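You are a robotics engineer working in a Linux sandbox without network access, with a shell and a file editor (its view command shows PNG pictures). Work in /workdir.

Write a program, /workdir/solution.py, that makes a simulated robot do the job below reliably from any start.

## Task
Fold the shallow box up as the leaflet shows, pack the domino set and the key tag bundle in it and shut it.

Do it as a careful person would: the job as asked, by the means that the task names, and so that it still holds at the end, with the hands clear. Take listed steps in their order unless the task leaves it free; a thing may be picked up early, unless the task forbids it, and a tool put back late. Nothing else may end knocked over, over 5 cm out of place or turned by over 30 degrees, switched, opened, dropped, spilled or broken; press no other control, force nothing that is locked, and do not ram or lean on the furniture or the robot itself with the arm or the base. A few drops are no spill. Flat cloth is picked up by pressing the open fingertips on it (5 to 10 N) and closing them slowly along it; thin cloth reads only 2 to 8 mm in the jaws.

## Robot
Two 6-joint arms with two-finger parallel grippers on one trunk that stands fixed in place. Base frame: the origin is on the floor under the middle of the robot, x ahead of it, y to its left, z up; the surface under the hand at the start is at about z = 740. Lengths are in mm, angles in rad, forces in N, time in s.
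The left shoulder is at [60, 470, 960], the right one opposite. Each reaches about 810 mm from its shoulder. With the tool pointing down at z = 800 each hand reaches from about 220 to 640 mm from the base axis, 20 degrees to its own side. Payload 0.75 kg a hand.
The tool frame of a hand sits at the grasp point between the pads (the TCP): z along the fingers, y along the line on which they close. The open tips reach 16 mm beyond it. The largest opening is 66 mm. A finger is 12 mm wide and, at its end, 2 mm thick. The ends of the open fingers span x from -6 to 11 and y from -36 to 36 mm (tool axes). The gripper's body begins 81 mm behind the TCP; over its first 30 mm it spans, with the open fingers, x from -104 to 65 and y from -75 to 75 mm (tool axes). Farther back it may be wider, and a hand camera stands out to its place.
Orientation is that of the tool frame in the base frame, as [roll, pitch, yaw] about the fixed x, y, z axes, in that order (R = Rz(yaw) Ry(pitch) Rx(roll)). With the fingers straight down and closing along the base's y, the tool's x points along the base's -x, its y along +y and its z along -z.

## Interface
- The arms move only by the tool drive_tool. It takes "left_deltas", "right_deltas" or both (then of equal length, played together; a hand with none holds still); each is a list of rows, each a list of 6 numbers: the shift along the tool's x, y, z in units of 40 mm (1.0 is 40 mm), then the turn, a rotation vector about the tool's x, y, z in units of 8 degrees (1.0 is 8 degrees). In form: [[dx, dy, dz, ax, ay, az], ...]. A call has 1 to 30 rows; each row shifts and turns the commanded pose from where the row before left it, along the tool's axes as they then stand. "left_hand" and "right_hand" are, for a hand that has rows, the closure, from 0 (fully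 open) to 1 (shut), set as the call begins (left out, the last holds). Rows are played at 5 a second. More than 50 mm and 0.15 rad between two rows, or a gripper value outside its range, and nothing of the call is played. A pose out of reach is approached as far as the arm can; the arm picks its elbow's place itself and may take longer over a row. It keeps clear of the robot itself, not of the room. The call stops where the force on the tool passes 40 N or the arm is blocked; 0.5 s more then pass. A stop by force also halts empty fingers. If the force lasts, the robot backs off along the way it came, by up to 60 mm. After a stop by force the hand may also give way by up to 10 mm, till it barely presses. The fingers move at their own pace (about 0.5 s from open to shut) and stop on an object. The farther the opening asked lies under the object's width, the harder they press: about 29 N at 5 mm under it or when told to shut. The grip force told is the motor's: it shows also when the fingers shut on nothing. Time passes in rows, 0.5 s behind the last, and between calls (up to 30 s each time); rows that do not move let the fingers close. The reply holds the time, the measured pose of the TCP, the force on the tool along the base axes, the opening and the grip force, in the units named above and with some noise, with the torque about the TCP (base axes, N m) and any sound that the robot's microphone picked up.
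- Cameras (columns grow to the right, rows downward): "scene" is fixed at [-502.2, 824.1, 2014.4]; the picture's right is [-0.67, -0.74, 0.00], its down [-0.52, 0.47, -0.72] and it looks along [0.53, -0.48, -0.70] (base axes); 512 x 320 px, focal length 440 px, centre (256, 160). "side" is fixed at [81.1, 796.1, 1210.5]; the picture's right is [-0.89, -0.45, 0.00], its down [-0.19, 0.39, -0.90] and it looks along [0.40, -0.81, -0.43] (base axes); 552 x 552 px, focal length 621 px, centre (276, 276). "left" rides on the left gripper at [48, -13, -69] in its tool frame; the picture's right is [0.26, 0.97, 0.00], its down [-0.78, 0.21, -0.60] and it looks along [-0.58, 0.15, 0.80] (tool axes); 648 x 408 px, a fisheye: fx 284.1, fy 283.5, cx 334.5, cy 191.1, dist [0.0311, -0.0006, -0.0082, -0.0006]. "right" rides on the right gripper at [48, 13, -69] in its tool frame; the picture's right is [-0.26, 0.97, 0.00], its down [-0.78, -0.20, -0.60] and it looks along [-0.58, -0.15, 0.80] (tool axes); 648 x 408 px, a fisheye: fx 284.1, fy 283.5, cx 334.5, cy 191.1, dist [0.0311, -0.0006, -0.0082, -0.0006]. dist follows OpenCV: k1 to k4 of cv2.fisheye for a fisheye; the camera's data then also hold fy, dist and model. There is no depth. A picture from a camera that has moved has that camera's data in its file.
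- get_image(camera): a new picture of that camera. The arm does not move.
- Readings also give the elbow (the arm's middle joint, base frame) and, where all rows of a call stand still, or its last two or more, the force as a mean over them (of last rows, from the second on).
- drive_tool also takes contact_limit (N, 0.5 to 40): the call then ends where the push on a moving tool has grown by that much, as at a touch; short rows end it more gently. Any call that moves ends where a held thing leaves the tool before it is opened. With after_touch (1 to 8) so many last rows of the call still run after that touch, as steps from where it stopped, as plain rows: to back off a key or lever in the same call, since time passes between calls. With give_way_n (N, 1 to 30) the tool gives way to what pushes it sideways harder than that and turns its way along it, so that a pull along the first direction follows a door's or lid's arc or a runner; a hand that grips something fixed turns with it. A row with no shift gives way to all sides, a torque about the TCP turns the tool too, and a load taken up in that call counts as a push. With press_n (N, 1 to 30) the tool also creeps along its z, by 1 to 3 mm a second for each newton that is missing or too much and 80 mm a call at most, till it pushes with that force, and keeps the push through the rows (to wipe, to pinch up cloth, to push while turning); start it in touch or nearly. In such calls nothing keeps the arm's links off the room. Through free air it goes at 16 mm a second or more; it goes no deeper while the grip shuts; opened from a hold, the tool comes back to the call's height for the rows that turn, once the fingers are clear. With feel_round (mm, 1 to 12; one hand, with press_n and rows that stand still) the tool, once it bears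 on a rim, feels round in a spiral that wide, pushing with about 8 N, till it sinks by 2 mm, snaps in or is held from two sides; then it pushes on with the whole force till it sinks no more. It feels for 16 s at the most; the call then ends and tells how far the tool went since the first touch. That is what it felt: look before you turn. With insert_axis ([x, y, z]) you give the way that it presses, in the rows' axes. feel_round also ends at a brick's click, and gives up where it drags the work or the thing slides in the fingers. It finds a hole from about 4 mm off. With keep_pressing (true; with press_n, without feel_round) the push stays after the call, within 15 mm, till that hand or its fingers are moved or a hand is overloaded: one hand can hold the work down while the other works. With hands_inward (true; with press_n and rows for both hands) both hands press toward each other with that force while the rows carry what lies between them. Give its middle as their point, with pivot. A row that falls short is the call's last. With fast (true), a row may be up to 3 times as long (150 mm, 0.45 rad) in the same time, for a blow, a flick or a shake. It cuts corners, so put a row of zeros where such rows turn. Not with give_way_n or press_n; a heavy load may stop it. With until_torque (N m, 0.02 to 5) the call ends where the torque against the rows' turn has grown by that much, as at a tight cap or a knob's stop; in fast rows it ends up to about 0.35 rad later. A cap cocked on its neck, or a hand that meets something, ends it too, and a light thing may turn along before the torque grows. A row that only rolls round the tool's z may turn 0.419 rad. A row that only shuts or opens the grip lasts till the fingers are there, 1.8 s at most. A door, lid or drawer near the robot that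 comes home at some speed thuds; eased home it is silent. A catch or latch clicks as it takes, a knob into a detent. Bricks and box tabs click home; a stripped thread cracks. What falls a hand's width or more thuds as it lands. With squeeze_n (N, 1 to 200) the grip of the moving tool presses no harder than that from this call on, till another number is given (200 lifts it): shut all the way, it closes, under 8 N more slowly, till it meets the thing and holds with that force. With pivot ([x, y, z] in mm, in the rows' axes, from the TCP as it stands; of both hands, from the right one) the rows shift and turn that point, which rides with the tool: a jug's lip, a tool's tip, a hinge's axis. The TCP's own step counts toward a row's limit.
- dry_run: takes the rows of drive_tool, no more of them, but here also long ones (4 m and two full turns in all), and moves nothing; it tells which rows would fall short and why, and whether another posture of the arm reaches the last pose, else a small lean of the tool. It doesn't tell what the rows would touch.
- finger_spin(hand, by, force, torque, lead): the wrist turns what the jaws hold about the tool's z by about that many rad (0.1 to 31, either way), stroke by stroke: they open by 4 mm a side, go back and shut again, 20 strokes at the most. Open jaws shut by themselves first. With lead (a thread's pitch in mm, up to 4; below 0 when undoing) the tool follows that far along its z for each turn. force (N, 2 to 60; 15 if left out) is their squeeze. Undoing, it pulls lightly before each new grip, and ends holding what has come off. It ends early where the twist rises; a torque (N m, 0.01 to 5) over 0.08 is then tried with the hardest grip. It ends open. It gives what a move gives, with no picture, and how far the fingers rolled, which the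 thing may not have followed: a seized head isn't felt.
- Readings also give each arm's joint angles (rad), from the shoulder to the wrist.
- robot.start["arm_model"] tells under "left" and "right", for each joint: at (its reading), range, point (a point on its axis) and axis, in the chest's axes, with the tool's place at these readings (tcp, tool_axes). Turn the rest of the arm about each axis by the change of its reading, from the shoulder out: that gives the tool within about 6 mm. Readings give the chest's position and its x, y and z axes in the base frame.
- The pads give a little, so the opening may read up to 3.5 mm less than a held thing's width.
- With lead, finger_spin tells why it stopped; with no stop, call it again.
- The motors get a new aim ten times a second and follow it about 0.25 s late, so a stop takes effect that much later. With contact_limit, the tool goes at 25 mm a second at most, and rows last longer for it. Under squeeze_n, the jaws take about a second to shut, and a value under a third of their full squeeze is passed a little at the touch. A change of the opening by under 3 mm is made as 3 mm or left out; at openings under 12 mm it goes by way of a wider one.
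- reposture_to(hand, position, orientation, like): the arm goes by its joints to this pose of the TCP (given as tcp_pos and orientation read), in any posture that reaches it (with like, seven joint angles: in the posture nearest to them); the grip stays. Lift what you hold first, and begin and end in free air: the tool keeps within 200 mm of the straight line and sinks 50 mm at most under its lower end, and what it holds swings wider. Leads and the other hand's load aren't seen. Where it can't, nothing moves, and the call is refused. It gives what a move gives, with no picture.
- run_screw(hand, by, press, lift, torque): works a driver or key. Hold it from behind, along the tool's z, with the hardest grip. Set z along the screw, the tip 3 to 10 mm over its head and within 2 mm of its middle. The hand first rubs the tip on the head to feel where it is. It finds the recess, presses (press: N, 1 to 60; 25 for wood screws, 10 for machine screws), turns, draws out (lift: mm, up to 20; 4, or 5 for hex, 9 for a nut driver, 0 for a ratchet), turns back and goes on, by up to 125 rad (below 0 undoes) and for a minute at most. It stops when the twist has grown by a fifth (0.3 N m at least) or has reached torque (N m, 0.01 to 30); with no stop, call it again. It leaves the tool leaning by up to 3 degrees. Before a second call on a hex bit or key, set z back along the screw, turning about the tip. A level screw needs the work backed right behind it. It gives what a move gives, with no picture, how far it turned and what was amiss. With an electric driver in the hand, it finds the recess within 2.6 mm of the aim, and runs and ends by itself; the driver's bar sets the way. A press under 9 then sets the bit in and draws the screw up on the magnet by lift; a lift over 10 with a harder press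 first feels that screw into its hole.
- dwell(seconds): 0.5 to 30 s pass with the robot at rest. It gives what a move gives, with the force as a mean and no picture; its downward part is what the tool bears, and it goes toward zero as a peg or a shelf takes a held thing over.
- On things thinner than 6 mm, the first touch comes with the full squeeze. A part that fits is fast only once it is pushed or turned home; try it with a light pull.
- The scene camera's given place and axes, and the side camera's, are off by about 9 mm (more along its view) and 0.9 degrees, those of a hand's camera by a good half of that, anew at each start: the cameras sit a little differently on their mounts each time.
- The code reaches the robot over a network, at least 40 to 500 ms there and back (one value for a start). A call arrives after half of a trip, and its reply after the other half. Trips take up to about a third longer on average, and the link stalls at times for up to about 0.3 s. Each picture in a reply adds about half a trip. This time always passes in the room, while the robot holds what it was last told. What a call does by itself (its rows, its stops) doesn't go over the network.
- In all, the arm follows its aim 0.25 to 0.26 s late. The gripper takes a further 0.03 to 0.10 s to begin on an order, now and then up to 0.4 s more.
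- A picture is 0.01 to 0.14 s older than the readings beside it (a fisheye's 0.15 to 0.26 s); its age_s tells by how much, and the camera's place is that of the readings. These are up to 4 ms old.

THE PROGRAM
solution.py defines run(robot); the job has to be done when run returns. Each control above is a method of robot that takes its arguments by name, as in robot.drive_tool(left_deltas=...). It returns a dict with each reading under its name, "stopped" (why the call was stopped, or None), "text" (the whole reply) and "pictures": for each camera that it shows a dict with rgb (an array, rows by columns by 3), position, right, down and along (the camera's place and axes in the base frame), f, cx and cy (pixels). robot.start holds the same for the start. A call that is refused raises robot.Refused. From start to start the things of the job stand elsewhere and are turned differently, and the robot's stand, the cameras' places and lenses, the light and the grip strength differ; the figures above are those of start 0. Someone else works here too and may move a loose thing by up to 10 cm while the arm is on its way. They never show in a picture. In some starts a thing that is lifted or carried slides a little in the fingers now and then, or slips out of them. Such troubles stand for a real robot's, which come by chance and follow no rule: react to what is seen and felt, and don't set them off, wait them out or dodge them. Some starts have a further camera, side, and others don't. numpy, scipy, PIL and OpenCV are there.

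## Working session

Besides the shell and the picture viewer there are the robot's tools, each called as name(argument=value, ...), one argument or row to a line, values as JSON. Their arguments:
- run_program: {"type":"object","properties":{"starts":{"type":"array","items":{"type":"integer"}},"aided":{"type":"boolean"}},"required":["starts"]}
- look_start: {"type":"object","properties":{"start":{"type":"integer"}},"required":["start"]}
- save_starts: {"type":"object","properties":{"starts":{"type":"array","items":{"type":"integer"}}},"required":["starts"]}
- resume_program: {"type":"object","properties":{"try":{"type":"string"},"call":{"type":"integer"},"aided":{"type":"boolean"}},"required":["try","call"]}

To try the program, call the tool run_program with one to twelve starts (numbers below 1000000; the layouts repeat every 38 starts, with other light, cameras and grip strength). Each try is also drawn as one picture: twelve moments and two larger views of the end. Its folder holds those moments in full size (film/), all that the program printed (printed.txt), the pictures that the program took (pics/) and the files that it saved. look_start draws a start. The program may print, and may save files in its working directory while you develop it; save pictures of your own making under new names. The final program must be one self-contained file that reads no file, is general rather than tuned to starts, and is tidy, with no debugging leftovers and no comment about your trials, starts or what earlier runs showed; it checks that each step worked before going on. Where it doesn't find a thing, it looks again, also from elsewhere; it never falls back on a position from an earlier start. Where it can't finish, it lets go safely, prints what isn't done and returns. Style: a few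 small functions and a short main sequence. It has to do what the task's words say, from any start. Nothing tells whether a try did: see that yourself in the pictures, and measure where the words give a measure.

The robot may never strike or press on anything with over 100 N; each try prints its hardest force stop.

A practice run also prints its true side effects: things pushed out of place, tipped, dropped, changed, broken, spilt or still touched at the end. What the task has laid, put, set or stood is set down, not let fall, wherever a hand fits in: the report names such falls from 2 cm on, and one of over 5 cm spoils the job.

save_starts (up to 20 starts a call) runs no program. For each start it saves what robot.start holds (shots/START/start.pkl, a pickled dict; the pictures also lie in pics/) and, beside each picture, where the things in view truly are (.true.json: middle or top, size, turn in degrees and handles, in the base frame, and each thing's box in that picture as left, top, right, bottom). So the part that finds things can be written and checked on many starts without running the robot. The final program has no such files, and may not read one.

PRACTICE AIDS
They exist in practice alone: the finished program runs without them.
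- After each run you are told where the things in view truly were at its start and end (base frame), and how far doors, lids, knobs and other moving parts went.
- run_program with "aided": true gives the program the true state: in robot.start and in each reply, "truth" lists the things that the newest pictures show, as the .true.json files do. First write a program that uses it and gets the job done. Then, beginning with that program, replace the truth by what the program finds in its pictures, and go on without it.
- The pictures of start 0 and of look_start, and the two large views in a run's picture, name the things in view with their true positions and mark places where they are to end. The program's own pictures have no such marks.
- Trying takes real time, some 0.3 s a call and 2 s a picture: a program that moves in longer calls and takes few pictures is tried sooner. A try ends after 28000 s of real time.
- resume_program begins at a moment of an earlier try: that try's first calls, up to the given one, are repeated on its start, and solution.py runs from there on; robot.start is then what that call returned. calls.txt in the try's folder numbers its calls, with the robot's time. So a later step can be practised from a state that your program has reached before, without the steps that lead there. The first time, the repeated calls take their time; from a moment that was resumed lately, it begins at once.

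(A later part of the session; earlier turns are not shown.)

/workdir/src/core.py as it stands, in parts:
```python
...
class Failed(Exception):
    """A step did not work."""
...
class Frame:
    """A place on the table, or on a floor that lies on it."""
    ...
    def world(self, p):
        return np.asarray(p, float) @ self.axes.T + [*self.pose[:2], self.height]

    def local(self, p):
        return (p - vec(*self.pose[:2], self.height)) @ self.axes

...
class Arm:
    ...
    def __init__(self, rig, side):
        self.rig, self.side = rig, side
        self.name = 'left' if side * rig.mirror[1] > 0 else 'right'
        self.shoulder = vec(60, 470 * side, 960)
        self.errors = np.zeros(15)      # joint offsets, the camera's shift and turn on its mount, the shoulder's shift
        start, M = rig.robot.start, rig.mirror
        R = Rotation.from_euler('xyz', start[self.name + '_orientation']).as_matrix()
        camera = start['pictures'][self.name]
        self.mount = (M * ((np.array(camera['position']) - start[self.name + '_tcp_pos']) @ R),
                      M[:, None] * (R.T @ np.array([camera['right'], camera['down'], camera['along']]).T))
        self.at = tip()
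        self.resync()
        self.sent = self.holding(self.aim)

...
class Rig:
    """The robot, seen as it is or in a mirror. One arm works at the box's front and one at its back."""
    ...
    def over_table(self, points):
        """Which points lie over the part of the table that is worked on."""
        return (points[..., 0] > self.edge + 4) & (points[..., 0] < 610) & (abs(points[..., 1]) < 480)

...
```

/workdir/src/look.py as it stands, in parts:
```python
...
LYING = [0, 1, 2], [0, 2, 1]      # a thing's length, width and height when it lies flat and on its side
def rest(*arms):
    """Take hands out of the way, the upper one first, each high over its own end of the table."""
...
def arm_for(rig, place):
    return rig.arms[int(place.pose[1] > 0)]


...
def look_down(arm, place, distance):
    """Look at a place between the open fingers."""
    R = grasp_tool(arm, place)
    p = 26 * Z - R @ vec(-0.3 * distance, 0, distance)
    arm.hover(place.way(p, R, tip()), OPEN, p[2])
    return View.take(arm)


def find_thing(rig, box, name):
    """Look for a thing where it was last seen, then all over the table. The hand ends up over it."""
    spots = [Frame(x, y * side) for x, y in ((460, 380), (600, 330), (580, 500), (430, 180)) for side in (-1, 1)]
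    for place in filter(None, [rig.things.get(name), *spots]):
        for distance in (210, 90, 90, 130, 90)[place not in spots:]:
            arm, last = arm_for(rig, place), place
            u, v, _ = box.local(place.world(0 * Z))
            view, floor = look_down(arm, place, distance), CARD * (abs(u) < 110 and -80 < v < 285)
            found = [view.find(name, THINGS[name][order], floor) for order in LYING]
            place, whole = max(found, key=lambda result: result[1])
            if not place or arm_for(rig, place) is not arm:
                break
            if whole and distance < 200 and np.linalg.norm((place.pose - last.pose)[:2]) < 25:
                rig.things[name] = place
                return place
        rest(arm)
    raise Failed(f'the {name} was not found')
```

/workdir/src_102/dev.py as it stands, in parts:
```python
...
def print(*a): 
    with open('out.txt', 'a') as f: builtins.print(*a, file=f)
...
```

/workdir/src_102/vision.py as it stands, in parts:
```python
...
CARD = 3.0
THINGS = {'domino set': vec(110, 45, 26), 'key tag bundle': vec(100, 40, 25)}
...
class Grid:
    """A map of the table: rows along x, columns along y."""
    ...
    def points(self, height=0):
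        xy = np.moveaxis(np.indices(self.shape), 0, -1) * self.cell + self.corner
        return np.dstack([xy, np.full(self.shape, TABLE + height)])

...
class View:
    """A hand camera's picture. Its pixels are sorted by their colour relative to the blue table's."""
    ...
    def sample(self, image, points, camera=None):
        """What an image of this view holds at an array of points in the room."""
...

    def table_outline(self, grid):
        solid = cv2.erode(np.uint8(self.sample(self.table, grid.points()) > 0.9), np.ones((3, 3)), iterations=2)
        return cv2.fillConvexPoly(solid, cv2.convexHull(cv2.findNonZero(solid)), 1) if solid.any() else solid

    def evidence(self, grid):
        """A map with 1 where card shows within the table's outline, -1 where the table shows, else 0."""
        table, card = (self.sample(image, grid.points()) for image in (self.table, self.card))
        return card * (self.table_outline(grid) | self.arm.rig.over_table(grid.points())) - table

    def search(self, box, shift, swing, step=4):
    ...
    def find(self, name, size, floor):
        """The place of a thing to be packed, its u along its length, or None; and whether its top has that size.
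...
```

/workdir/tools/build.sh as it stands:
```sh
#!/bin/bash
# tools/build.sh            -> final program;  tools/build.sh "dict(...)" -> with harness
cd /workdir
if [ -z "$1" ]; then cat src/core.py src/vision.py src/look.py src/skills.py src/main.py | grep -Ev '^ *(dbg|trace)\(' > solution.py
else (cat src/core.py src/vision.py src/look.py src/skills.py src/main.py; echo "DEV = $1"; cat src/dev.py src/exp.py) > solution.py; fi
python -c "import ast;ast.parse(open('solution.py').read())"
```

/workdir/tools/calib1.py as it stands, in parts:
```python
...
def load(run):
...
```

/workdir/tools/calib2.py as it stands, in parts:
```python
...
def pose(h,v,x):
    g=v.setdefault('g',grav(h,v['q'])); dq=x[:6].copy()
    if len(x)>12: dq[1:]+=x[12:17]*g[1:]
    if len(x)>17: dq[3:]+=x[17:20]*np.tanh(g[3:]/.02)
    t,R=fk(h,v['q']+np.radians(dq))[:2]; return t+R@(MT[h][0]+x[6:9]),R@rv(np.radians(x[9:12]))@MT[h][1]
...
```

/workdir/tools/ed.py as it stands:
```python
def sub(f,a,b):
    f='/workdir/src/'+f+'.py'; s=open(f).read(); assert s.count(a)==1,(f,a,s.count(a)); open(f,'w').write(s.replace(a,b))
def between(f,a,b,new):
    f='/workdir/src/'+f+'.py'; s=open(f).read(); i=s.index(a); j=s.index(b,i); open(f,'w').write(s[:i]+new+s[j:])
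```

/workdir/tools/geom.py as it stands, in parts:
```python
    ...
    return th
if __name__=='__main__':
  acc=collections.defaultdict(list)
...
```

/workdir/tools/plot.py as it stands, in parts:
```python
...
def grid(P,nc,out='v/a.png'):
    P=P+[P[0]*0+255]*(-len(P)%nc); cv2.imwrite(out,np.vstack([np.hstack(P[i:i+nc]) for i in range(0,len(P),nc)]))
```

View /workdir/v/a.png

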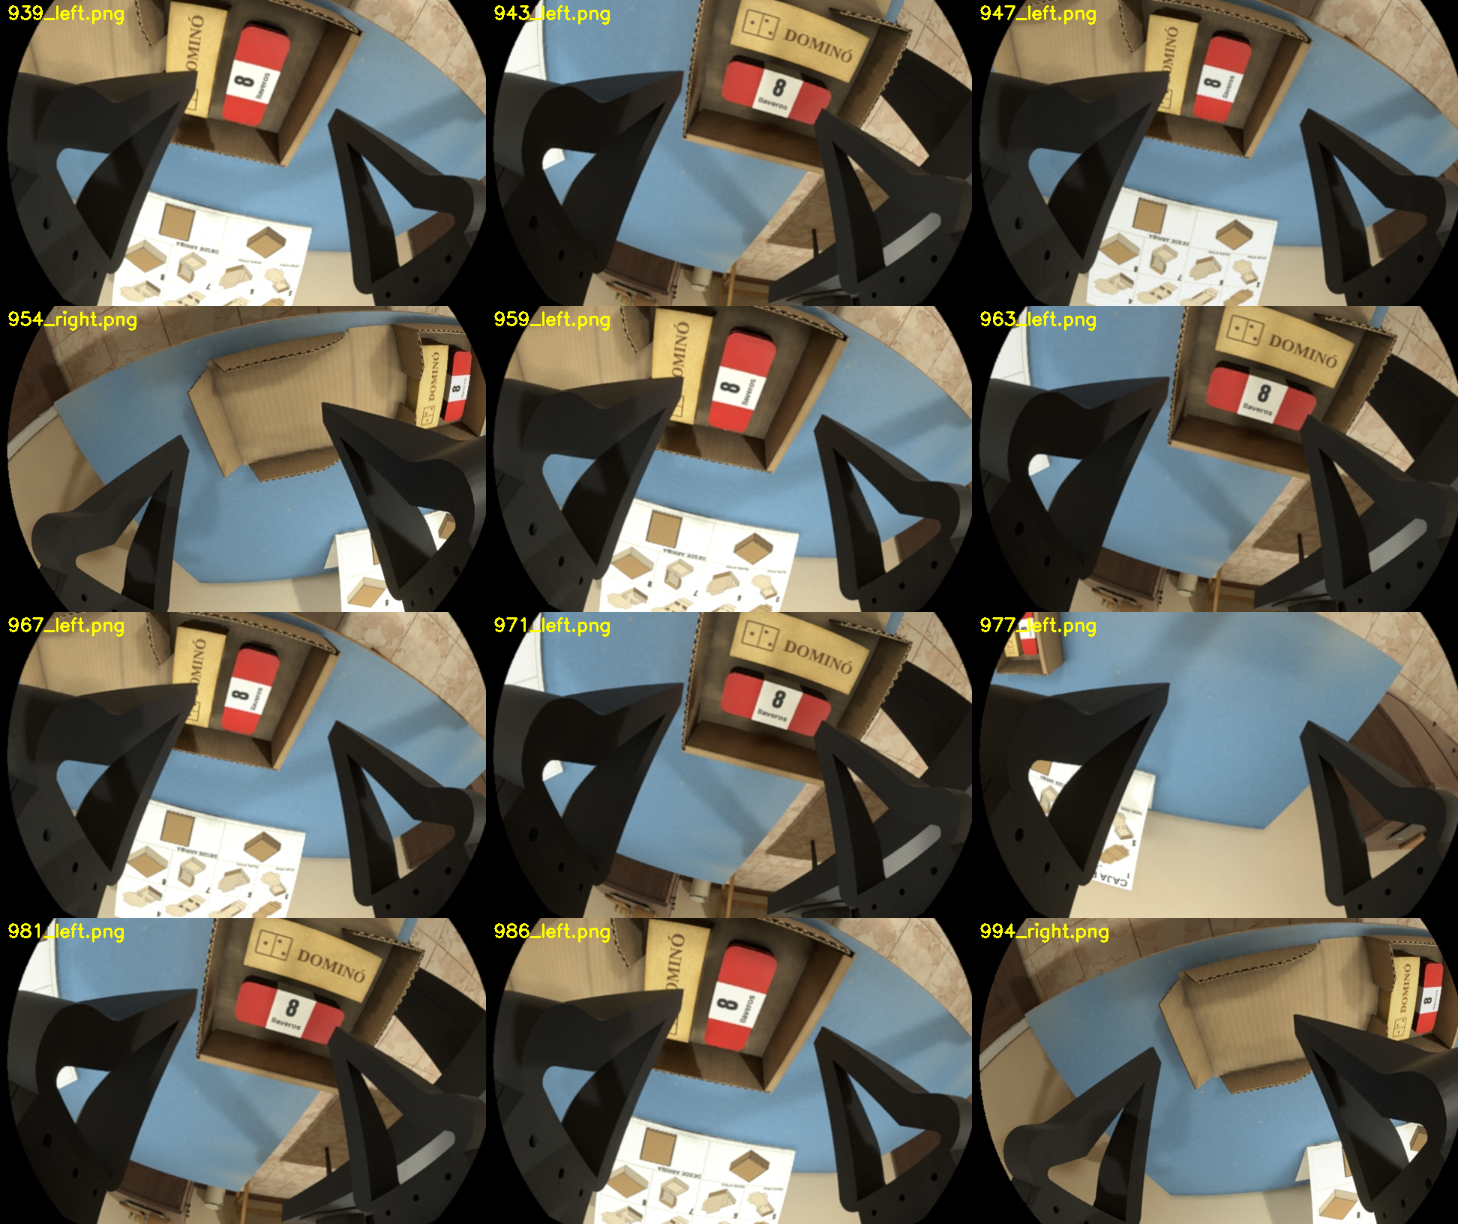

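```bash
cd /workdir; cat runs/102_start1000/pics/939_left.json | head -c 700; echo; cat > tools/offfind.py <<'E'
import sys, json, cv2, numpy as np, types
sys.path.insert(0,'/workdir')
src=''.join(open(f'/workdir/src/{m}.py').read() for m in ('core','vision'))
exec(src)
def view(path, edge):
    j=json.load(open(path+'.json')); j['rgb']=cv2.imread(path+'.png')[...,::-1]
    rig=types.SimpleNamespace(edge=edge); rig.over_table=lambda p: Rig.over_table(rig,p)
    arm=types.SimpleNamespace(rig=rig,camera=lambda q:(np.array(j['position']),np.array([j['right'],j['down'],j['along']]).T))
    return View(arm,None,j)
if __name__=='__main__':
    d,name,edge=sys.argv[1],sys.argv[2],float(sys.argv[3]); ims=[]
    name=[n for n in THINGS if n[0]==name][0]
    for n in sys.argv[4:]:
        v=view(f'/workdir/runs/{d}/pics/{n}',edge); pl,wh=v.find(name,THINGS[name],3); print(n,pl and pl.pose.round(),wh)
        g=Grid((400,0),(200,200),1); P=g.points(28)
        im=np.dstack([v.sample(v.lens['rgb'][...,c],P) for c in (2,1,0)])
        im[v.sample(v.colours[name],P)>0.5]=(255,0,255); im[v.table_outline(g)==0]*=0.45; ims.append(im)
    cv2.imwrite('/workdir/v/a.png',np.hstack(ims))
E
python tools/offfind.py 102_start1000 k 305 939_left 943_left 947_left 959_left
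```

```text
{"position": [301.0, 35.9, 935.8], "right": [-0.3097, 0.9505, -0.0234], "down": [0.7115, 0.248, 0.6574], "along": [0.6307, 0.1869, -0.7531], "f": 284.1, "cx": 334.5, "cy": 191.1, "fy": 283.5, "dist": [0.0311, -0.0006, -0.0082, -0.0006], "model": "fisheye", "age_s": 0.169}
939_left [407.  58. -90.] False
943_left [380.  42.  -2.] True
947_left [403.  58. -90.] False
959_left [407.  58. -90.] False[ WARN:0@1.250] global loadsave.cpp:1063 imwrite_ Unsupported depth image for selected encoder is fallbacked to CV_8U.
```

View /workdir/v/a.png

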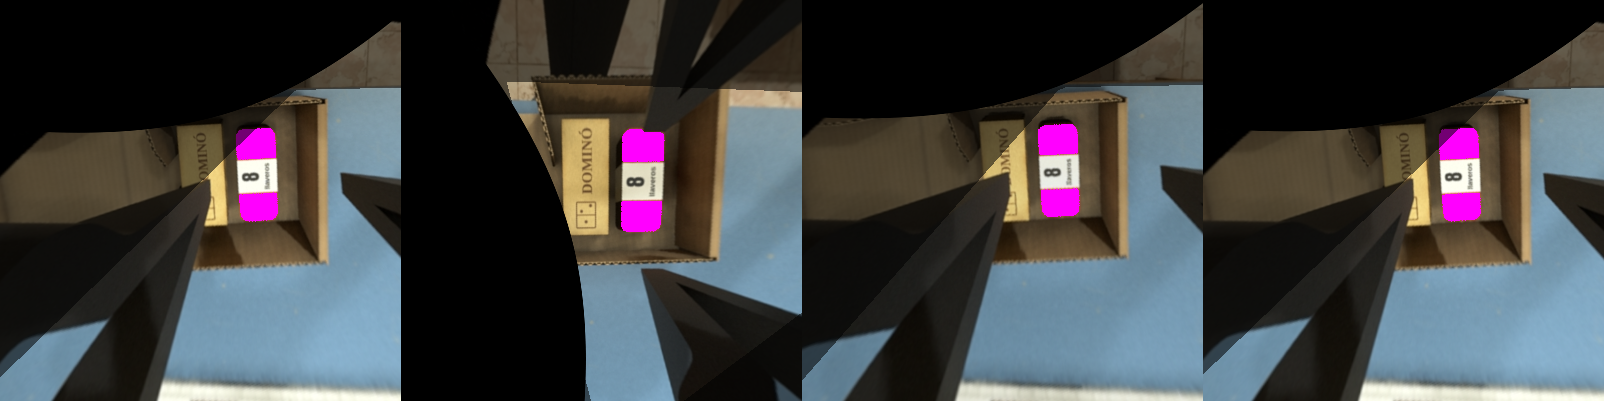

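```bash
cd /workdir; python - <<'E'
exec(open('tools/ed.py').read())
sub('vision','''    def table_outline(self, grid):
        solid = cv2.erode(np.uint8(self.sample(self.table, grid.points()) > 0.9), np.ones((3, 3)), iterations=2)
        return cv2.fillConvexPoly(solid, cv2.convexHull(cv2.findNonZero(solid)), 1) if solid.any() else solid
''','''    def table_outline(self, grid):
        """A map of where the table is: within what shows of it, or where it is known to be."""
        solid = cv2.erode(np.uint8(self.sample(self.table, grid.points()) > 0.9), np.ones((3, 3)), iterations=2)
        if solid.any():
            cv2.fillConvexPoly(solid, cv2.convexHull(cv2.findNonZero(solid)), 1)
        return solid | self.arm.rig.over_table(grid.points())
''')
sub('vision','''        return card * (self.table_outline(grid) | self.arm.rig.over_table(grid.points())) - table
''','''        return card * self.table_outline(grid) - table
''')
between('look','def find_thing','''    raise Failed(f'the {name} was not found')''','''def close_in(rig, box, name, place, distances):
    """Look at a place and follow the thing that shows there until it lies whole under the hand."""
    arm = arm_for(rig, place)
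    with suppress(Failed):
        for distance in distances:
            last, (u, v, _) = place, box.local(place.world(0 * Z))
            view, floor = look_down(arm, place, distance), CARD * (abs(u) < 110 and -80 < v < 285)
            found = [view.find(name, THINGS[name][order], floor) for order in LYING]
            place, whole = max(found, key=lambda result: result[1])
            if not place or arm_for(rig, place) is not arm:
                break
            if whole and distance < 200 and np.linalg.norm((place.pose - last.pose)[:2]) < 25:
                return place
    return rest(arm)


def find_thing(rig, box, name):
    """Look for a thing where it was last seen, then all over the table. The hand ends up over it."""
    spots = [Frame(x, y * side) for x, y in ((460, 380), (600, 330), (580, 500), (430, 180)) for side in (-1, 1)]
    for spot in filter(None, [rig.things.get(name), *spots]):
        if place := close_in(rig, box, name, spot, (210, 90, 90, 130, 90)[spot not in spots:]):
            rig.things[name] = place
            return place
''')
E
sed -n '/^def close_in/,$p' src/look.py; python tools/offfind.py 102_start1000 k 305 939_left 943_left 947_left 959_left 2>/dev/null;  python tools/offfind.py 102_start1000 d 305 939_left 943_left 954_right 2>/dev/null; grep -n "side" runs/099_start19/out.txt | head -5;  awk '/== 5 /,/== 7/' runs/099_start19/out.txt | cut -c1-190
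```

```text
def close_in(rig, box, name, place, distances):
    """Look at a place and follow the thing that shows there until it lies whole under the hand."""
    arm = arm_for(rig, place)
    with suppress(Failed):
        for distance in distances:
            last, (u, v, _) = place, box.local(place.world(0 * Z))
            view, floor = look_down(arm, place, distance), CARD * (abs(u) < 110 and -80 < v < 285)
            found = [view.find(name, THINGS[name][order], floor) for order in LYING]
            place, whole = max(found, key=lambda result: result[1])
            if not place or arm_for(rig, place) is not arm:
                break
            if whole and distance < 200 and np.linalg.norm((place.pose - last.pose)[:2]) < 25:
                return place
    return rest(arm)


def find_thing(rig, box, name):
    """Look for a thing where it was last seen, then all over the table. The hand ends up over it."""
    spots = [Frame(x, y * side) for x, y in ((460, 380), (600, 330), (580, 500), (430, 180)) for side in (-1, 1)]
    for spot in filter(None, [rig.things.get(name), *spots]):
        if place := close_in(rig, box, name, spot, (210, 90, 90, 130, 90)[spot not in spots:]):
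            rig.things[name] = place
            return place
    raise Failed(f'the {name} was not found')

939_left [374.  56.   2.] True
943_left [380.  42.  -2.] True
947_left [370.  56.   2.] True
959_left [374.  56.   2.] True
939_left [375.   2.   4.] True
943_left [377. -16.   0.] True
954_right [410. -24.   0.] True
== 5 raise_flap s+ 385
153/20 164/11 407 swept r[28,-54,16] e[-4,4,-1] F[4,2,14] w0  RBE-78 RFE-78 RS161
413 at [407.4 -90.1 -0.5] s+=89 fe+=-45 be+=-45 | d[-0.3 0.9 -0.4] RBE-44 RS89
== 6 raise_flap s- 413
158/17 164/10 425 swept r[-29,-60,16] e[3,-2,-1] F[-3,2,10] w0  LBE-74 LFE-75 LS160 RFE-44
431 at [408.5 -90.3 -0.1] s-=95 fe-=-42 be-=-41 | d[-0.2 -0.3 0.1] LBE-42 LFE-42 LS95
== 7 fold_front_ear 1 431
```

```bash
cd /workdir; python - <<'E'
exec(open('tools/ed.py').read())
sub('look','''    return rest(arm)
''','''    rest(arm)
    return None
''')
E
tools/build.sh "dict(tries=5)"
```

```text
(no output)
```

run_program(
  starts=[1007,2014,2015,2016,2017,2018,2019,2020,2021,2022,2023,2024],
  aided=true,
)

```text
start 1007: the program ran to its end; ended at 1345 s after 1083 calls; force stops 0; side effects: none; picture: runs/103_start1007/film.png
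truly, at the start (base frame, mm): shallow box middle [397.0, -6.0, 741.0], turned 35.0 degrees; domino set middle [513.0, -436.0, 753.0], turned 157.0 degrees; shallow box inside top [396.0, -4.0, 743.0], turned 35.0 degrees; key tag bundle middle [389.0, 398.0, 752.0], turned 42.0 degrees; shallow box back wall middle [335.0, 81.0, 741.0], turned to -0.0 degrees (shut 90.0, open 0.0); shallow box lid middle [276.0, 164.0, 741.0], turned to -0.0 degrees (shut 90.0, open 0.0); shallow box right back ear middle [418.0, 140.0, 741.0], turned to 0.0 degrees (shut 90.0, open 0.0); shallow box left back ear middle [252.0, 22.0, 741.0], turned to 0.0 degrees (shut 90.0, open 0.0); shallow box right lid wing middle [349.0, 220.0, 741.0], turned to 0.0 degrees (shut 90.0, open 0.0); shallow box left lid wing middle [200.0, 114.0, 741.0], turned to 0.0 degrees (shut 90.0, open 0.0); shallow box right side middle [480.0, 53.0, 741.0], turned to -0.0 degrees (shut 90.0, open 0.0); shallow box left side middle [314.0, -65.0, 741.0], turned to -0.0 degrees (shut 90.0, open 0.0); shallow box left front ear middle [376.0, -152.0, 741.0], turned to -0.0 degrees (shut 90.0, open 0.0); shallow box lid flap middle [220.0, 243.0, 741.0], turned to 0.0 degrees (shut 90.0, open 0.0); shallow box front wall middle [458.0, -93.0, 741.0], turned to -0.0 degrees (shut 90.0, open 0.0); shallow box wall top middle [475.0, -116.0, 741.0], turned to -0.0 degrees (shut 90.0, open 0.0)
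truly, at the end (base frame, mm): shallow box middle [416.0, -15.0, 741.0], turned 1.0 degrees; domino set middle [416.0, -41.0, 756.0], turned -178.0 degrees; shallow box inside top [416.0, -14.0, 743.0], turned 1.0 degrees; key tag bundle middle [414.0, 18.0, 755.0], turned 1.0 degrees; shallow box wall top middle [417.0, -94.0, 792.0], turned to 87.5 degrees (shut 90.0, open 0.0); shallow box front wall middle [418.0, -97.0, 767.0], turned to 89.4 degrees (shut 90.0, open 0.0); shallow box inner wall middle [417.0, -90.0, 767.0], turned to 91.7 degrees (shut 90.0, open 0.0); shallow box lid flap middle [417.0, -86.0, 767.0], turned to 86.2 degrees (shut 90.0, open 0.0); shallow box left back ear middle [366.0, 61.0, 767.0], turned to 92.1 degrees (shut 90.0, open 0.0); shallow box back wall middle [415.0, 67.0, 767.0], turned to 87.8 degrees (shut 90.0, open 0.0); shallow box right back ear middle [463.0, 62.0, 766.0], turned to 92.6 degrees (shut 90.0, open 0.0); shallow box left side middle [339.0, -17.0, 767.0], turned to 89.7 degrees (shut 90.0, open 0.0)
truly, parts that move: shallow box back wall turns from 90 (shut) to 0 (open) degrees: -0 at the start, -0.1 to 90.9 on the way, 87.8 at the end; shallow box lid turns from 90 (shut) to 0 (open) degrees: -0 at the start, -0.3 to 93.5 on the way, 93.5 at the end; shallow box right back ear turns from 90 (shut) to 0 (open) degrees: 0 at the start, -78.9 to 172 on the way, 92.6 at the end; shallow box left back ear turns from 90 (shut) to 0 (open) degrees: 0 at the start, -76.6 to 172 on the way, 92.1 at the end; shallow box right lid wing turns from 90 (shut) to 0 (open) degrees: 0 at the start, 0 to 160.9 on the way, 95.8 at the end; shallow box left lid wing turns from 90 (shut) to 0 (open) degrees: 0 at the start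, 0 to 161.9 on the way, 96.6 at the end; shallow box right side turns from 90 (shut) to 0 (open) degrees: -0 at the start, -0 to 161.2 on the way, 90.6 at the end; shallow box left side turns from 90 (shut) to 0 (open) degrees: -0 at the start, -0 to 160.3 on the way, 89.7 at the end
1082 at [416.4 -18.2 0.7] back=87 lid=91 | d[0.6 -0.1 -0.1] LF86 lid94
ALL DONE
real 2213

start 2014: the program ran to its end; ended at 1656 s after 1202 calls; force stops 0; side effects: none; picture: runs/103_start2014/film.png
truly, at the start (base frame, mm): shallow box middle [425.0, 19.0, 741.0], turned -1.0 degrees; domino set middle [440.0, -317.0, 753.0], turned -164.0 degrees; shallow box inside top [425.0, 21.0, 743.0], turned -1.0 degrees; key tag bundle middle [505.0, 373.0, 752.0], turned 163.0 degrees; shallow box left front ear middle [321.0, -86.0, 741.0], turned to -0.0 degrees (shut 90.0, open 0.0); shallow box inner wall middle [421.0, -144.0, 741.0], turned to 0.0 degrees (shut 90.0, open 0.0); shallow box wall top middle [422.0, -116.0, 741.0], turned to -0.0 degrees (shut 90.0, open 0.0); shallow box left back ear middle [326.0, 128.0, 741.0], turned to 0.0 degrees (shut 90.0, open 0.0); shallow box front wall middle [423.0, -87.0, 741.0], turned to -0.0 degrees (shut 90.0, open 0.0); shallow box left lid wing middle [339.0, 233.0, 741.0], turned to 0.0 degrees (shut 90.0, open 0.0); shallow box back wall middle [427.0, 126.0, 741.0], turned to -0.0 degrees (shut 90.0, open 0.0); shallow box left side middle [323.0, 22.0, 741.0], turned to -0.0 degrees (shut 90.0, open 0.0); shallow box lid middle [430.0, 228.0, 741.0], turned to 0.0 degrees (shut 90.0, open 0.0); shallow box right front ear middle [524.0, -90.0, 741.0], turned to -0.0 degrees (shut 90.0,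 open 0.0); shallow box lid flap middle [432.0, 324.0, 741.0], turned to 0.0 degrees (shut 90.0, open 0.0); shallow box right lid wing middle [521.0, 229.0, 741.0], turned to 0.0 degrees (shut 90.0, open 0.0)
truly, at the end (base frame, mm): shallow box middle [403.0, -26.0, 741.0], turned 0.0 degrees; domino set middle [403.0, -50.0, 756.0], turned -180.0 degrees; shallow box inside top [403.0, -25.0, 743.0], turned 0.0 degrees; key tag bundle middle [402.0, 6.0, 755.0], turned 180.0 degrees; shallow box wall top middle [403.0, -105.0, 792.0], turned to 86.8 degrees (shut 90.0, open 0.0); shallow box front wall middle [403.0, -108.0, 767.0], turned to 89.4 degrees (shut 90.0, open 0.0); shallow box inner wall middle [403.0, -101.0, 767.0], turned to 92.4 degrees (shut 90.0, open 0.0); shallow box lid flap middle [403.0, -97.0, 766.0], turned to 86.1 degrees (shut 90.0, open 0.0); shallow box left back ear middle [354.0, 51.0, 767.0], turned to 91.7 degrees (shut 90.0, open 0.0); shallow box back wall middle [403.0, 56.0, 767.0], turned to 88.3 degrees (shut 90.0, open 0.0); shallow box left side middle [326.0, -26.0, 767.0], turned to 89.6 degrees (shut 90.0, open 0.0); shallow box left lid wing middle [333.0, -23.0, 770.0], turned to 96.6 degrees (shut 90.0, open 0.0); shallow box lid middle [403.0, -20.0, 789.0], turned to 93.8 degrees (shut 90.0, open 0.0)
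truly, parts that move: shallow box left front ear turns from 90 (shut) to 0 (open) degrees: -0 at the start, -77.5 to 147.2 on the way, 89.6 at the end; shallow box inner wall turns from 90 (shut) to 0 (open) degrees: 0 at the start, -0.5 to 109.6 on the way, 92.4 at the end; shallow box wall top turns from 90 (shut) to 0 (open) degrees: -0 at the start, -0 to 97.6 on the way, 86.8 at the end; shallow box left back ear turns from 90 (shut) to 0 (open) degrees: 0 at the start, -77.5 to 172 on the way, 91.7 at the end; shallow box front wall turns from 90 (shut) to 0 (open) degrees: -0 at the start, -0.1 to 90.7 on the way, 89.4 at the end; shallow box left lid wing turns from 90 (shut) to 0 (open) degrees: 0 at the start, 0 to 162.5 on the way, 96.6 at the end; shallow box back wall turns from 90 (shut) to 0 (open) degrees: -0 at the start, -0.1 to 90.9 on the way, 88.3 at the end; shallow box left side turns from 90 (shut) to 0 (open) degrees: -0 at the start, -0.2 to 160.5 on the way, 89.6 at the end
1201 at [404.9 -25.5 0.2] back=86 lid=91 | d[0.4 -2.6 0.1] lid94
ALL DONE
real 2575

start 2015: the program ran to its end; ended at 1393 s after 1080 calls; force stops 0; side effects: none; picture: runs/103_start2015/film.png
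truly, at the start (base frame, mm): shallow box middle [442.0, -202.0, 741.0], turned 9.0 degrees; domino set middle [521.0, -442.0, 753.0], turned 25.0 degrees; shallow box inside top [442.0, -201.0, 743.0], turned 9.0 degrees; key tag bundle middle [576.0, 280.0, 752.0], turned 99.0 degrees; shallow box left front ear middle [358.0, -324.0, 741.0], turned to -0.0 degrees (shut 90.0, open 0.0); shallow box left side middle [342.0, -218.0, 741.0], turned to -0.0 degrees (shut 90.0, open 0.0); shallow box front wall middle [459.0, -308.0, 741.0], turned to -0.0 degrees (shut 90.0, open 0.0); shallow box wall top middle [463.0, -336.0, 741.0], turned to -0.0 degrees (shut 90.0, open 0.0); shallow box inner wall middle [467.0, -363.0, 741.0], turned to 0.0 degrees (shut 90.0, open 0.0); shallow box left back ear middle [325.0, -113.0, 741.0], turned to 0.0 degrees (shut 90.0, open 0.0); shallow box left lid wing middle [319.0, -7.0, 741.0], turned to 0.0 degrees (shut 90.0, open 0.0); shallow box back wall middle [426.0, -97.0, 741.0], turned to -0.0 degrees (shut 90.0, open 0.0); shallow box right front ear middle [559.0, -293.0, 741.0], turned to -0.0 degrees (shut 90.0, open 0.0); shallow box right side middle [542.0, -187.0, 741.0], turned to -0.0 degrees (shut 90.0, open 0.0); shallow box lid middle [410.0, 4.0, 741.0], turned to 0.0 degrees (shut 90.0, open 0.0); shallow box lid flap middle [395.0, 99.0, 741.0], turned to 0.0 degrees (shut 90.0, open 0.0)
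truly, at the end (base frame, mm): shallow box middle [415.0, -28.0, 741.0], turned 1.0 degrees; domino set middle [413.0, -54.0, 756.0], turned 1.0 degrees; shallow box inside top [415.0, -27.0, 743.0], turned 1.0 degrees; key tag bundle middle [414.0, 6.0, 755.0], turned -179.0 degrees; shallow box wall top middle [417.0, -107.0, 792.0], turned to 87.6 degrees (shut 90.0, open 0.0); shallow box front wall middle [417.0, -110.0, 767.0], turned to 89.4 degrees (shut 90.0, open 0.0); shallow box inner wall middle [417.0, -103.0, 767.0], turned to 91.6 degrees (shut 90.0, open 0.0); shallow box lid flap middle [417.0, -99.0, 764.0], turned to 85.0 degrees (shut 90.0, open 0.0); shallow box left back ear middle [366.0, 49.0, 767.0], turned to 90.6 degrees (shut 90.0, open 0.0); shallow box back wall middle [414.0, 54.0, 767.0], turned to 87.7 degrees (shut 90.0, open 0.0); shallow box left side middle [339.0, -30.0, 767.0], turned to 89.9 degrees (shut 90.0, open 0.0); shallow box left lid wing middle [345.0, -25.0, 769.0], turned to 95.4 degrees (shut 90.0, open 0.0); shallow box lid middle [415.0, -21.0, 788.0], turned to 94.7 degrees (shut 90.0, open 0.0); shallow box right back ear middle [463.0, 50.0, 767.0], turned to 90.5 degrees (shut 90.0, open 0.0)
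truly, parts that move: shallow box left front ear turns from 90 (shut) to 0 (open) degrees: -0 at the start, -78.9 to 146.1 on the way, 89.6 at the end; shallow box left side turns from 90 (shut) to 0 (open) degrees: -0 at the start, -0 to 161.3 on the way, 89.9 at the end; shallow box front wall turns from 90 (shut) to 0 (open) degrees: -0 at the start, -0.1 to 90.7 on the way, 89.4 at the end; shallow box wall top turns from 90 (shut) to 0 (open) degrees: -0 at the start, -0 to 97.6 on the way, 87.6 at the end; shallow box inner wall turns from 90 (shut) to 0 (open) degrees: 0 at the start, -0.4 to 109.6 on the way, 91.6 at the end; shallow box left back ear turns from 90 (shut) to 0 (open) degrees: 0 at the start, -78.9 to 172 on the way, 90.6 at the end; shallow box left lid wing turns from 90 (shut) to 0 (open) degrees: 0 at the start, 0 to 160.8 on the way, 95.4 at the end; shallow box back wall turns from 90 (shut) to 0 (open) degrees: -0 at the start, -0.1 to 90.9 on the way, 87.7 at the end
1079 at [415.9 -30.7 1.1] back=83 lid=92 | d[0.8 -1.6 0.1] 
ALL DONE
real 2258

start 2016: the program ran to its end; ended at 1310 s after 982 calls; force stops 0; side effects: none; picture: runs/103_start2016/film.png
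truly, at the start (base frame, mm): shallow box middle [380.0, -26.0, 741.0], turned -8.0 degrees; domino set middle [491.0, -379.0, 753.0], turned 122.0 degrees; shallow box inside top [380.0, -24.0, 743.0], turned -8.0 degrees; key tag bundle middle [554.0, 394.0, 752.0], turned 36.0 degrees; shallow box inner wall middle [357.0, -187.0, 741.0], turned to 0.0 degrees (shut 90.0, open 0.0); shallow box wall top middle [361.0, -160.0, 741.0], turned to -0.0 degrees (shut 90.0, open 0.0); shallow box front wall middle [365.0, -132.0, 741.0], turned to -0.0 degrees (shut 90.0, open 0.0); shallow box right front ear middle [465.0, -147.0, 741.0], turned to -0.0 degrees (shut 90.0, open 0.0); shallow box left front ear middle [264.0, -118.0, 741.0], turned to -0.0 degrees (shut 90.0, open 0.0); shallow box left lid wing middle [320.0, 196.0, 741.0], turned to 0.0 degrees (shut 90.0, open 0.0); shallow box left back ear middle [295.0, 94.0, 741.0], turned to 0.0 degrees (shut 90.0, open 0.0); shallow box lid middle [410.0, 180.0, 741.0], turned to 0.0 degrees (shut 90.0, open 0.0); shallow box back wall middle [395.0, 80.0, 741.0], turned to -0.0 degrees (shut 90.0, open 0.0); shallow box right side middle [481.0, -41.0, 741.0], turned to -0.0 degrees (shut 90.0, open 0.0); shallow box left side middle [279.0, -11.0, 741.0], turned to -0.0 degrees (shut 90.0, open 0.0); shallow box lid flap middle [424.0, 276.0, 741.0], turned to 0.0 degrees (shut 90.0, open 0.0)
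truly, at the end (base frame, mm): shallow box middle [417.0, -13.0, 741.0], turned -1.0 degrees; domino set middle [418.0, -38.0, 756.0], turned 179.0 degrees; shallow box inside top [417.0, -11.0, 743.0], turned -1.0 degrees; key tag bundle middle [417.0, 21.0, 755.0], turned -1.0 degrees; shallow box wall top middle [416.0, -91.0, 792.0], turned to 88.3 degrees (shut 90.0, open 0.0); shallow box front wall middle [416.0, -95.0, 767.0], turned to 89.4 degrees (shut 90.0, open 0.0); shallow box inner wall middle [416.0, -87.0, 767.0], turned to 90.9 degrees (shut 90.0, open 0.0); shallow box lid flap middle [416.0, -83.0, 768.0], turned to 86.4 degrees (shut 90.0, open 0.0); shallow box left back ear middle [370.0, 65.0, 767.0], turned to 91.5 degrees (shut 90.0, open 0.0); shallow box back wall middle [419.0, 70.0, 767.0], turned to 87.7 degrees (shut 90.0, open 0.0); shallow box right back ear middle [467.0, 64.0, 766.0], turned to 92.0 degrees (shut 90.0, open 0.0)
truly, parts that move: shallow box inner wall turns from 90 (shut) to 0 (open) degrees: 0 at the start, -0.4 to 109.2 on the way, 90.9 at the end; shallow box wall top turns from 90 (shut) to 0 (open) degrees: -0 at the start, -0 to 98.1 on the way, 88.3 at the end; shallow box front wall turns from 90 (shut) to 0 (open) degrees: -0 at the start, -0.1 to 90.6 on the way, 89.4 at the end; shallow box right front ear turns from 90 (shut) to 0 (open) degrees: -0 at the start, -77.8 to 149.7 on the way, 89.6 at the end; shallow box left front ear turns from 90 (shut) to 0 (open) degrees: -0 at the start, -73.2 to 149.5 on the way, 89.6 at the end; shallow box left lid wing turns from 90 (shut) to 0 (open) degrees: 0 at the start, 0 to 162.9 on the way, 97 at the end; shallow box left back ear turns from 90 (shut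) to 0 (open) degrees: 0 at the start, -73.1 to 172 on the way, 91.5 at the end; shallow box lid turns from 90 (shut) to 0 (open) degrees: 0 at the start, -0.2 to 93.4 on the way, 93.4 at the end
981 at [415.8 -17.7 -1.4] back=89 lid=90 | d[1.4 0.2 0.4] LF86 lid93
ALL DONE
real 2104

start 2017: the program ran to its end; ended at 1527 s after 1102 calls; force stops 0; side effects: none; picture: runs/103_start2017/film.png
truly, at the start (base frame, mm): shallow box middle [431.0, -98.0, 741.0], turned -1.0 degrees; domino set middle [525.0, -395.0, 753.0], turned -78.0 degrees; shallow box inside top [431.0, -96.0, 743.0], turned -1.0 degrees; key tag bundle middle [453.0, 314.0, 752.0], turned -81.0 degrees; shallow box inner wall middle [428.0, -261.0, 741.0], turned to 0.0 degrees (shut 90.0, open 0.0); shallow box wall top middle [429.0, -233.0, 741.0], turned to -0.0 degrees (shut 90.0, open 0.0); shallow box front wall middle [429.0, -205.0, 741.0], turned to -0.0 degrees (shut 90.0, open 0.0); shallow box right front ear middle [531.0, -207.0, 741.0], turned to -0.0 degrees (shut 90.0, open 0.0); shallow box left lid wing middle [343.0, 115.0, 741.0], turned to 0.0 degrees (shut 90.0, open 0.0); shallow box left back ear middle [331.0, 10.0, 741.0], turned to 0.0 degrees (shut 90.0, open 0.0); shallow box left front ear middle [328.0, -204.0, 741.0], turned to -0.0 degrees (shut 90.0, open 0.0); shallow box lid middle [434.0, 110.0, 741.0], turned to 0.0 degrees (shut 90.0, open 0.0); shallow box back wall middle [432.0, 9.0, 741.0], turned to -0.0 degrees (shut 90.0, open 0.0); shallow box left side middle [329.0, -96.0, 741.0], turned to -0.0 degrees (shut 90.0, open 0.0); shallow box right side middle [532.0, -99.0, 741.0], turned to -0.0 degrees (shut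 90.0, open 0.0); shallow box lid flap middle [435.0, 207.0, 741.0], turned to 0.0 degrees (shut 90.0, open 0.0)
truly, at the end (base frame, mm): shallow box middle [415.0, -14.0, 741.0], turned -2.0 degrees; domino set middle [411.0, -38.0, 756.0], turned -1.0 degrees; shallow box inside top [415.0, -12.0, 743.0], turned -2.0 degrees; key tag bundle middle [417.0, 21.0, 755.0], turned -2.0 degrees; shallow box wall top middle [412.0, -92.0, 792.0], turned to 87.1 degrees (shut 90.0, open 0.0); shallow box front wall middle [412.0, -96.0, 767.0], turned to 89.4 degrees (shut 90.0, open 0.0); shallow box inner wall middle [413.0, -88.0, 767.0], turned to 92.1 degrees (shut 90.0, open 0.0); shallow box lid flap middle [413.0, -84.0, 766.0], turned to 85.7 degrees (shut 90.0, open 0.0); shallow box right front ear middle [460.0, -94.0, 767.0], turned to 89.6 degrees (shut 90.0, open 0.0); shallow box left back ear middle [369.0, 65.0, 767.0], turned to 91.4 degrees (shut 90.0, open 0.0); shallow box back wall middle [418.0, 69.0, 767.0], turned to 87.8 degrees (shut 90.0, open 0.0); shallow box right back ear middle [466.0, 62.0, 767.0], turned to 91.4 degrees (shut 90.0, open 0.0)
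truly, parts that move: shallow box inner wall turns from 90 (shut) to 0 (open) degrees: 0 at the start, -0.5 to 109.1 on the way, 92.1 at the end; shallow box wall top turns from 90 (shut) to 0 (open) degrees: -0 at the start, -0 to 97.1 on the way, 87.1 at the end; shallow box front wall turns from 90 (shut) to 0 (open) degrees: -0 at the start, -0.1 to 90.6 on the way, 89.4 at the end; shallow box right front ear turns from 90 (shut) to 0 (open) degrees: -0 at the start, -78.9 to 146.6 on the way, 89.6 at the end; shallow box left lid wing turns from 90 (shut) to 0 (open) degrees: 0 at the start, 0 to 162.8 on the way, 96.8 at the end; shallow box left back ear turns from 90 (shut) to 0 (open) degrees: 0 at the start, -76.8 to 172 on the way, 91.4 at the end; shallow box left front ear turns from 90 (shut) to 0 (open) degrees: -0 at the start, -76.9 to 148.4 on the way, 89.6 at the end; shallow box lid turns from 90 (shut) to 0 (open) degrees: 0 at the start, -0.3 to 94 on the way, 94 at the end
1101 at [416.8 -16.4 -2.1] back=86 lid=91 | d[0.9 0.5 0.1] 
ALL DONE
real 2370

start 2018: the program ran to its end; ended at 1527 s after 1254 calls; force stops 0; side effects: none; picture: runs/103_start2018/film.png
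truly, at the start (base frame, mm): shallow box middle [449.0, -52.0, 741.0], turned 30.0 degrees; domino set middle [594.0, -366.0, 753.0], turned 17.0 degrees; shallow box inside top [449.0, -50.0, 743.0], turned 30.0 degrees; key tag bundle middle [475.0, 363.0, 752.0], turned -111.0 degrees; shallow box lid middle [346.0, 129.0, 741.0], turned to -0.0 degrees (shut 90.0, open 0.0); shallow box left lid wing middle [265.0, 87.0, 741.0], turned to 0.0 degrees (shut 90.0, open 0.0); shallow box lid flap middle [298.0, 213.0, 741.0], turned to 0.0 degrees (shut 90.0, open 0.0); shallow box right lid wing middle [424.0, 177.0, 741.0], turned to 0.0 degrees (shut 90.0, open 0.0); shallow box back wall middle [396.0, 41.0, 741.0], turned to -0.0 degrees (shut 90.0, open 0.0); shallow box left back ear middle [309.0, -10.0, 741.0], turned to 0.0 degrees (shut 90.0, open 0.0); shallow box right back ear middle [485.0, 91.0, 741.0], turned to 0.0 degrees (shut 90.0, open 0.0); shallow box left side middle [361.0, -102.0, 741.0], turned to -0.0 degrees (shut 90.0, open 0.0); shallow box right side middle [538.0, -1.0, 741.0], turned to -0.0 degrees (shut 90.0, open 0.0)
truly, at the end (base frame, mm): shallow box middle [409.0, -20.0, 741.0], turned 1.0 degrees; domino set middle [409.0, -44.0, 756.0], turned 2.0 degrees; shallow box inside top [409.0, -18.0, 743.0], turned 1.0 degrees; key tag bundle middle [409.0, 13.0, 755.0], turned -179.0 degrees; shallow box wall top middle [410.0, -98.0, 792.0], turned to 88.0 degrees (shut 90.0, open 0.0); shallow box front wall middle [410.0, -102.0, 767.0], turned to 89.4 degrees (shut 90.0, open 0.0); shallow box inner wall middle [410.0, -94.0, 767.0], turned to 91.2 degrees (shut 90.0, open 0.0); shallow box lid flap middle [410.0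, -90.0, 769.0], turned to 86.6 degrees (shut 90.0, open 0.0); shallow box left back ear middle [359.0, 57.0, 767.0], turned to 91.5 degrees (shut 90.0, open 0.0); shallow box back wall middle [408.0, 63.0, 767.0], turned to 87.7 degrees (shut 90.0, open 0.0); shallow box left side middle [332.0, -21.0, 767.0], turned to 89.8 degrees (shut 90.0, open 0.0); shallow box left lid wing middle [339.0, -17.0, 771.0], turned to 96.7 degrees (shut 90.0, open 0.0)
truly, parts that move: shallow box lid turns from 90 (shut) to 0 (open) degrees: -0 at the start, -0.5 to 93.2 on the way, 93.2 at the end; shallow box left lid wing turns from 90 (shut) to 0 (open) degrees: 0 at the start, 0 to 162 on the way, 96.7 at the end; shallow box lid flap turns from 90 (shut) to 0 (open) degrees: 0 at the start, 0 to 113.8 on the way, 86.6 at the end; shallow box right lid wing turns from 90 (shut) to 0 (open) degrees: 0 at the start, 0 to 160.3 on the way, 95.8 at the end; shallow box back wall turns from 90 (shut) to 0 (open) degrees: -0 at the start, -0.3 to 90.9 on the way, 87.7 at the end; shallow box left back ear turns from 90 (shut) to 0 (open) degrees: 0 at the start, -75.4 to 172 on the way, 91.5 at the end; shallow box right back ear turns from 90 (shut) to 0 (open) degrees: 0 at the start, -78 to 172 on the way, 91.8 at the end; shallow box left side turns from 90 (shut) to 0 (open) degrees: -0 at the start, -0 to 159.9 on the way, 89.8 at the end
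1253 at [409.9 -22.9 0.6] back=88 lid=90 | d[-1 -0.6 0.2] lid93
ALL DONE
real 2413

start 2019: the program ran to its end; ended at 1318 s after 924 calls; force stops 0; side effects: none; picture: runs/103_start2019/film.png
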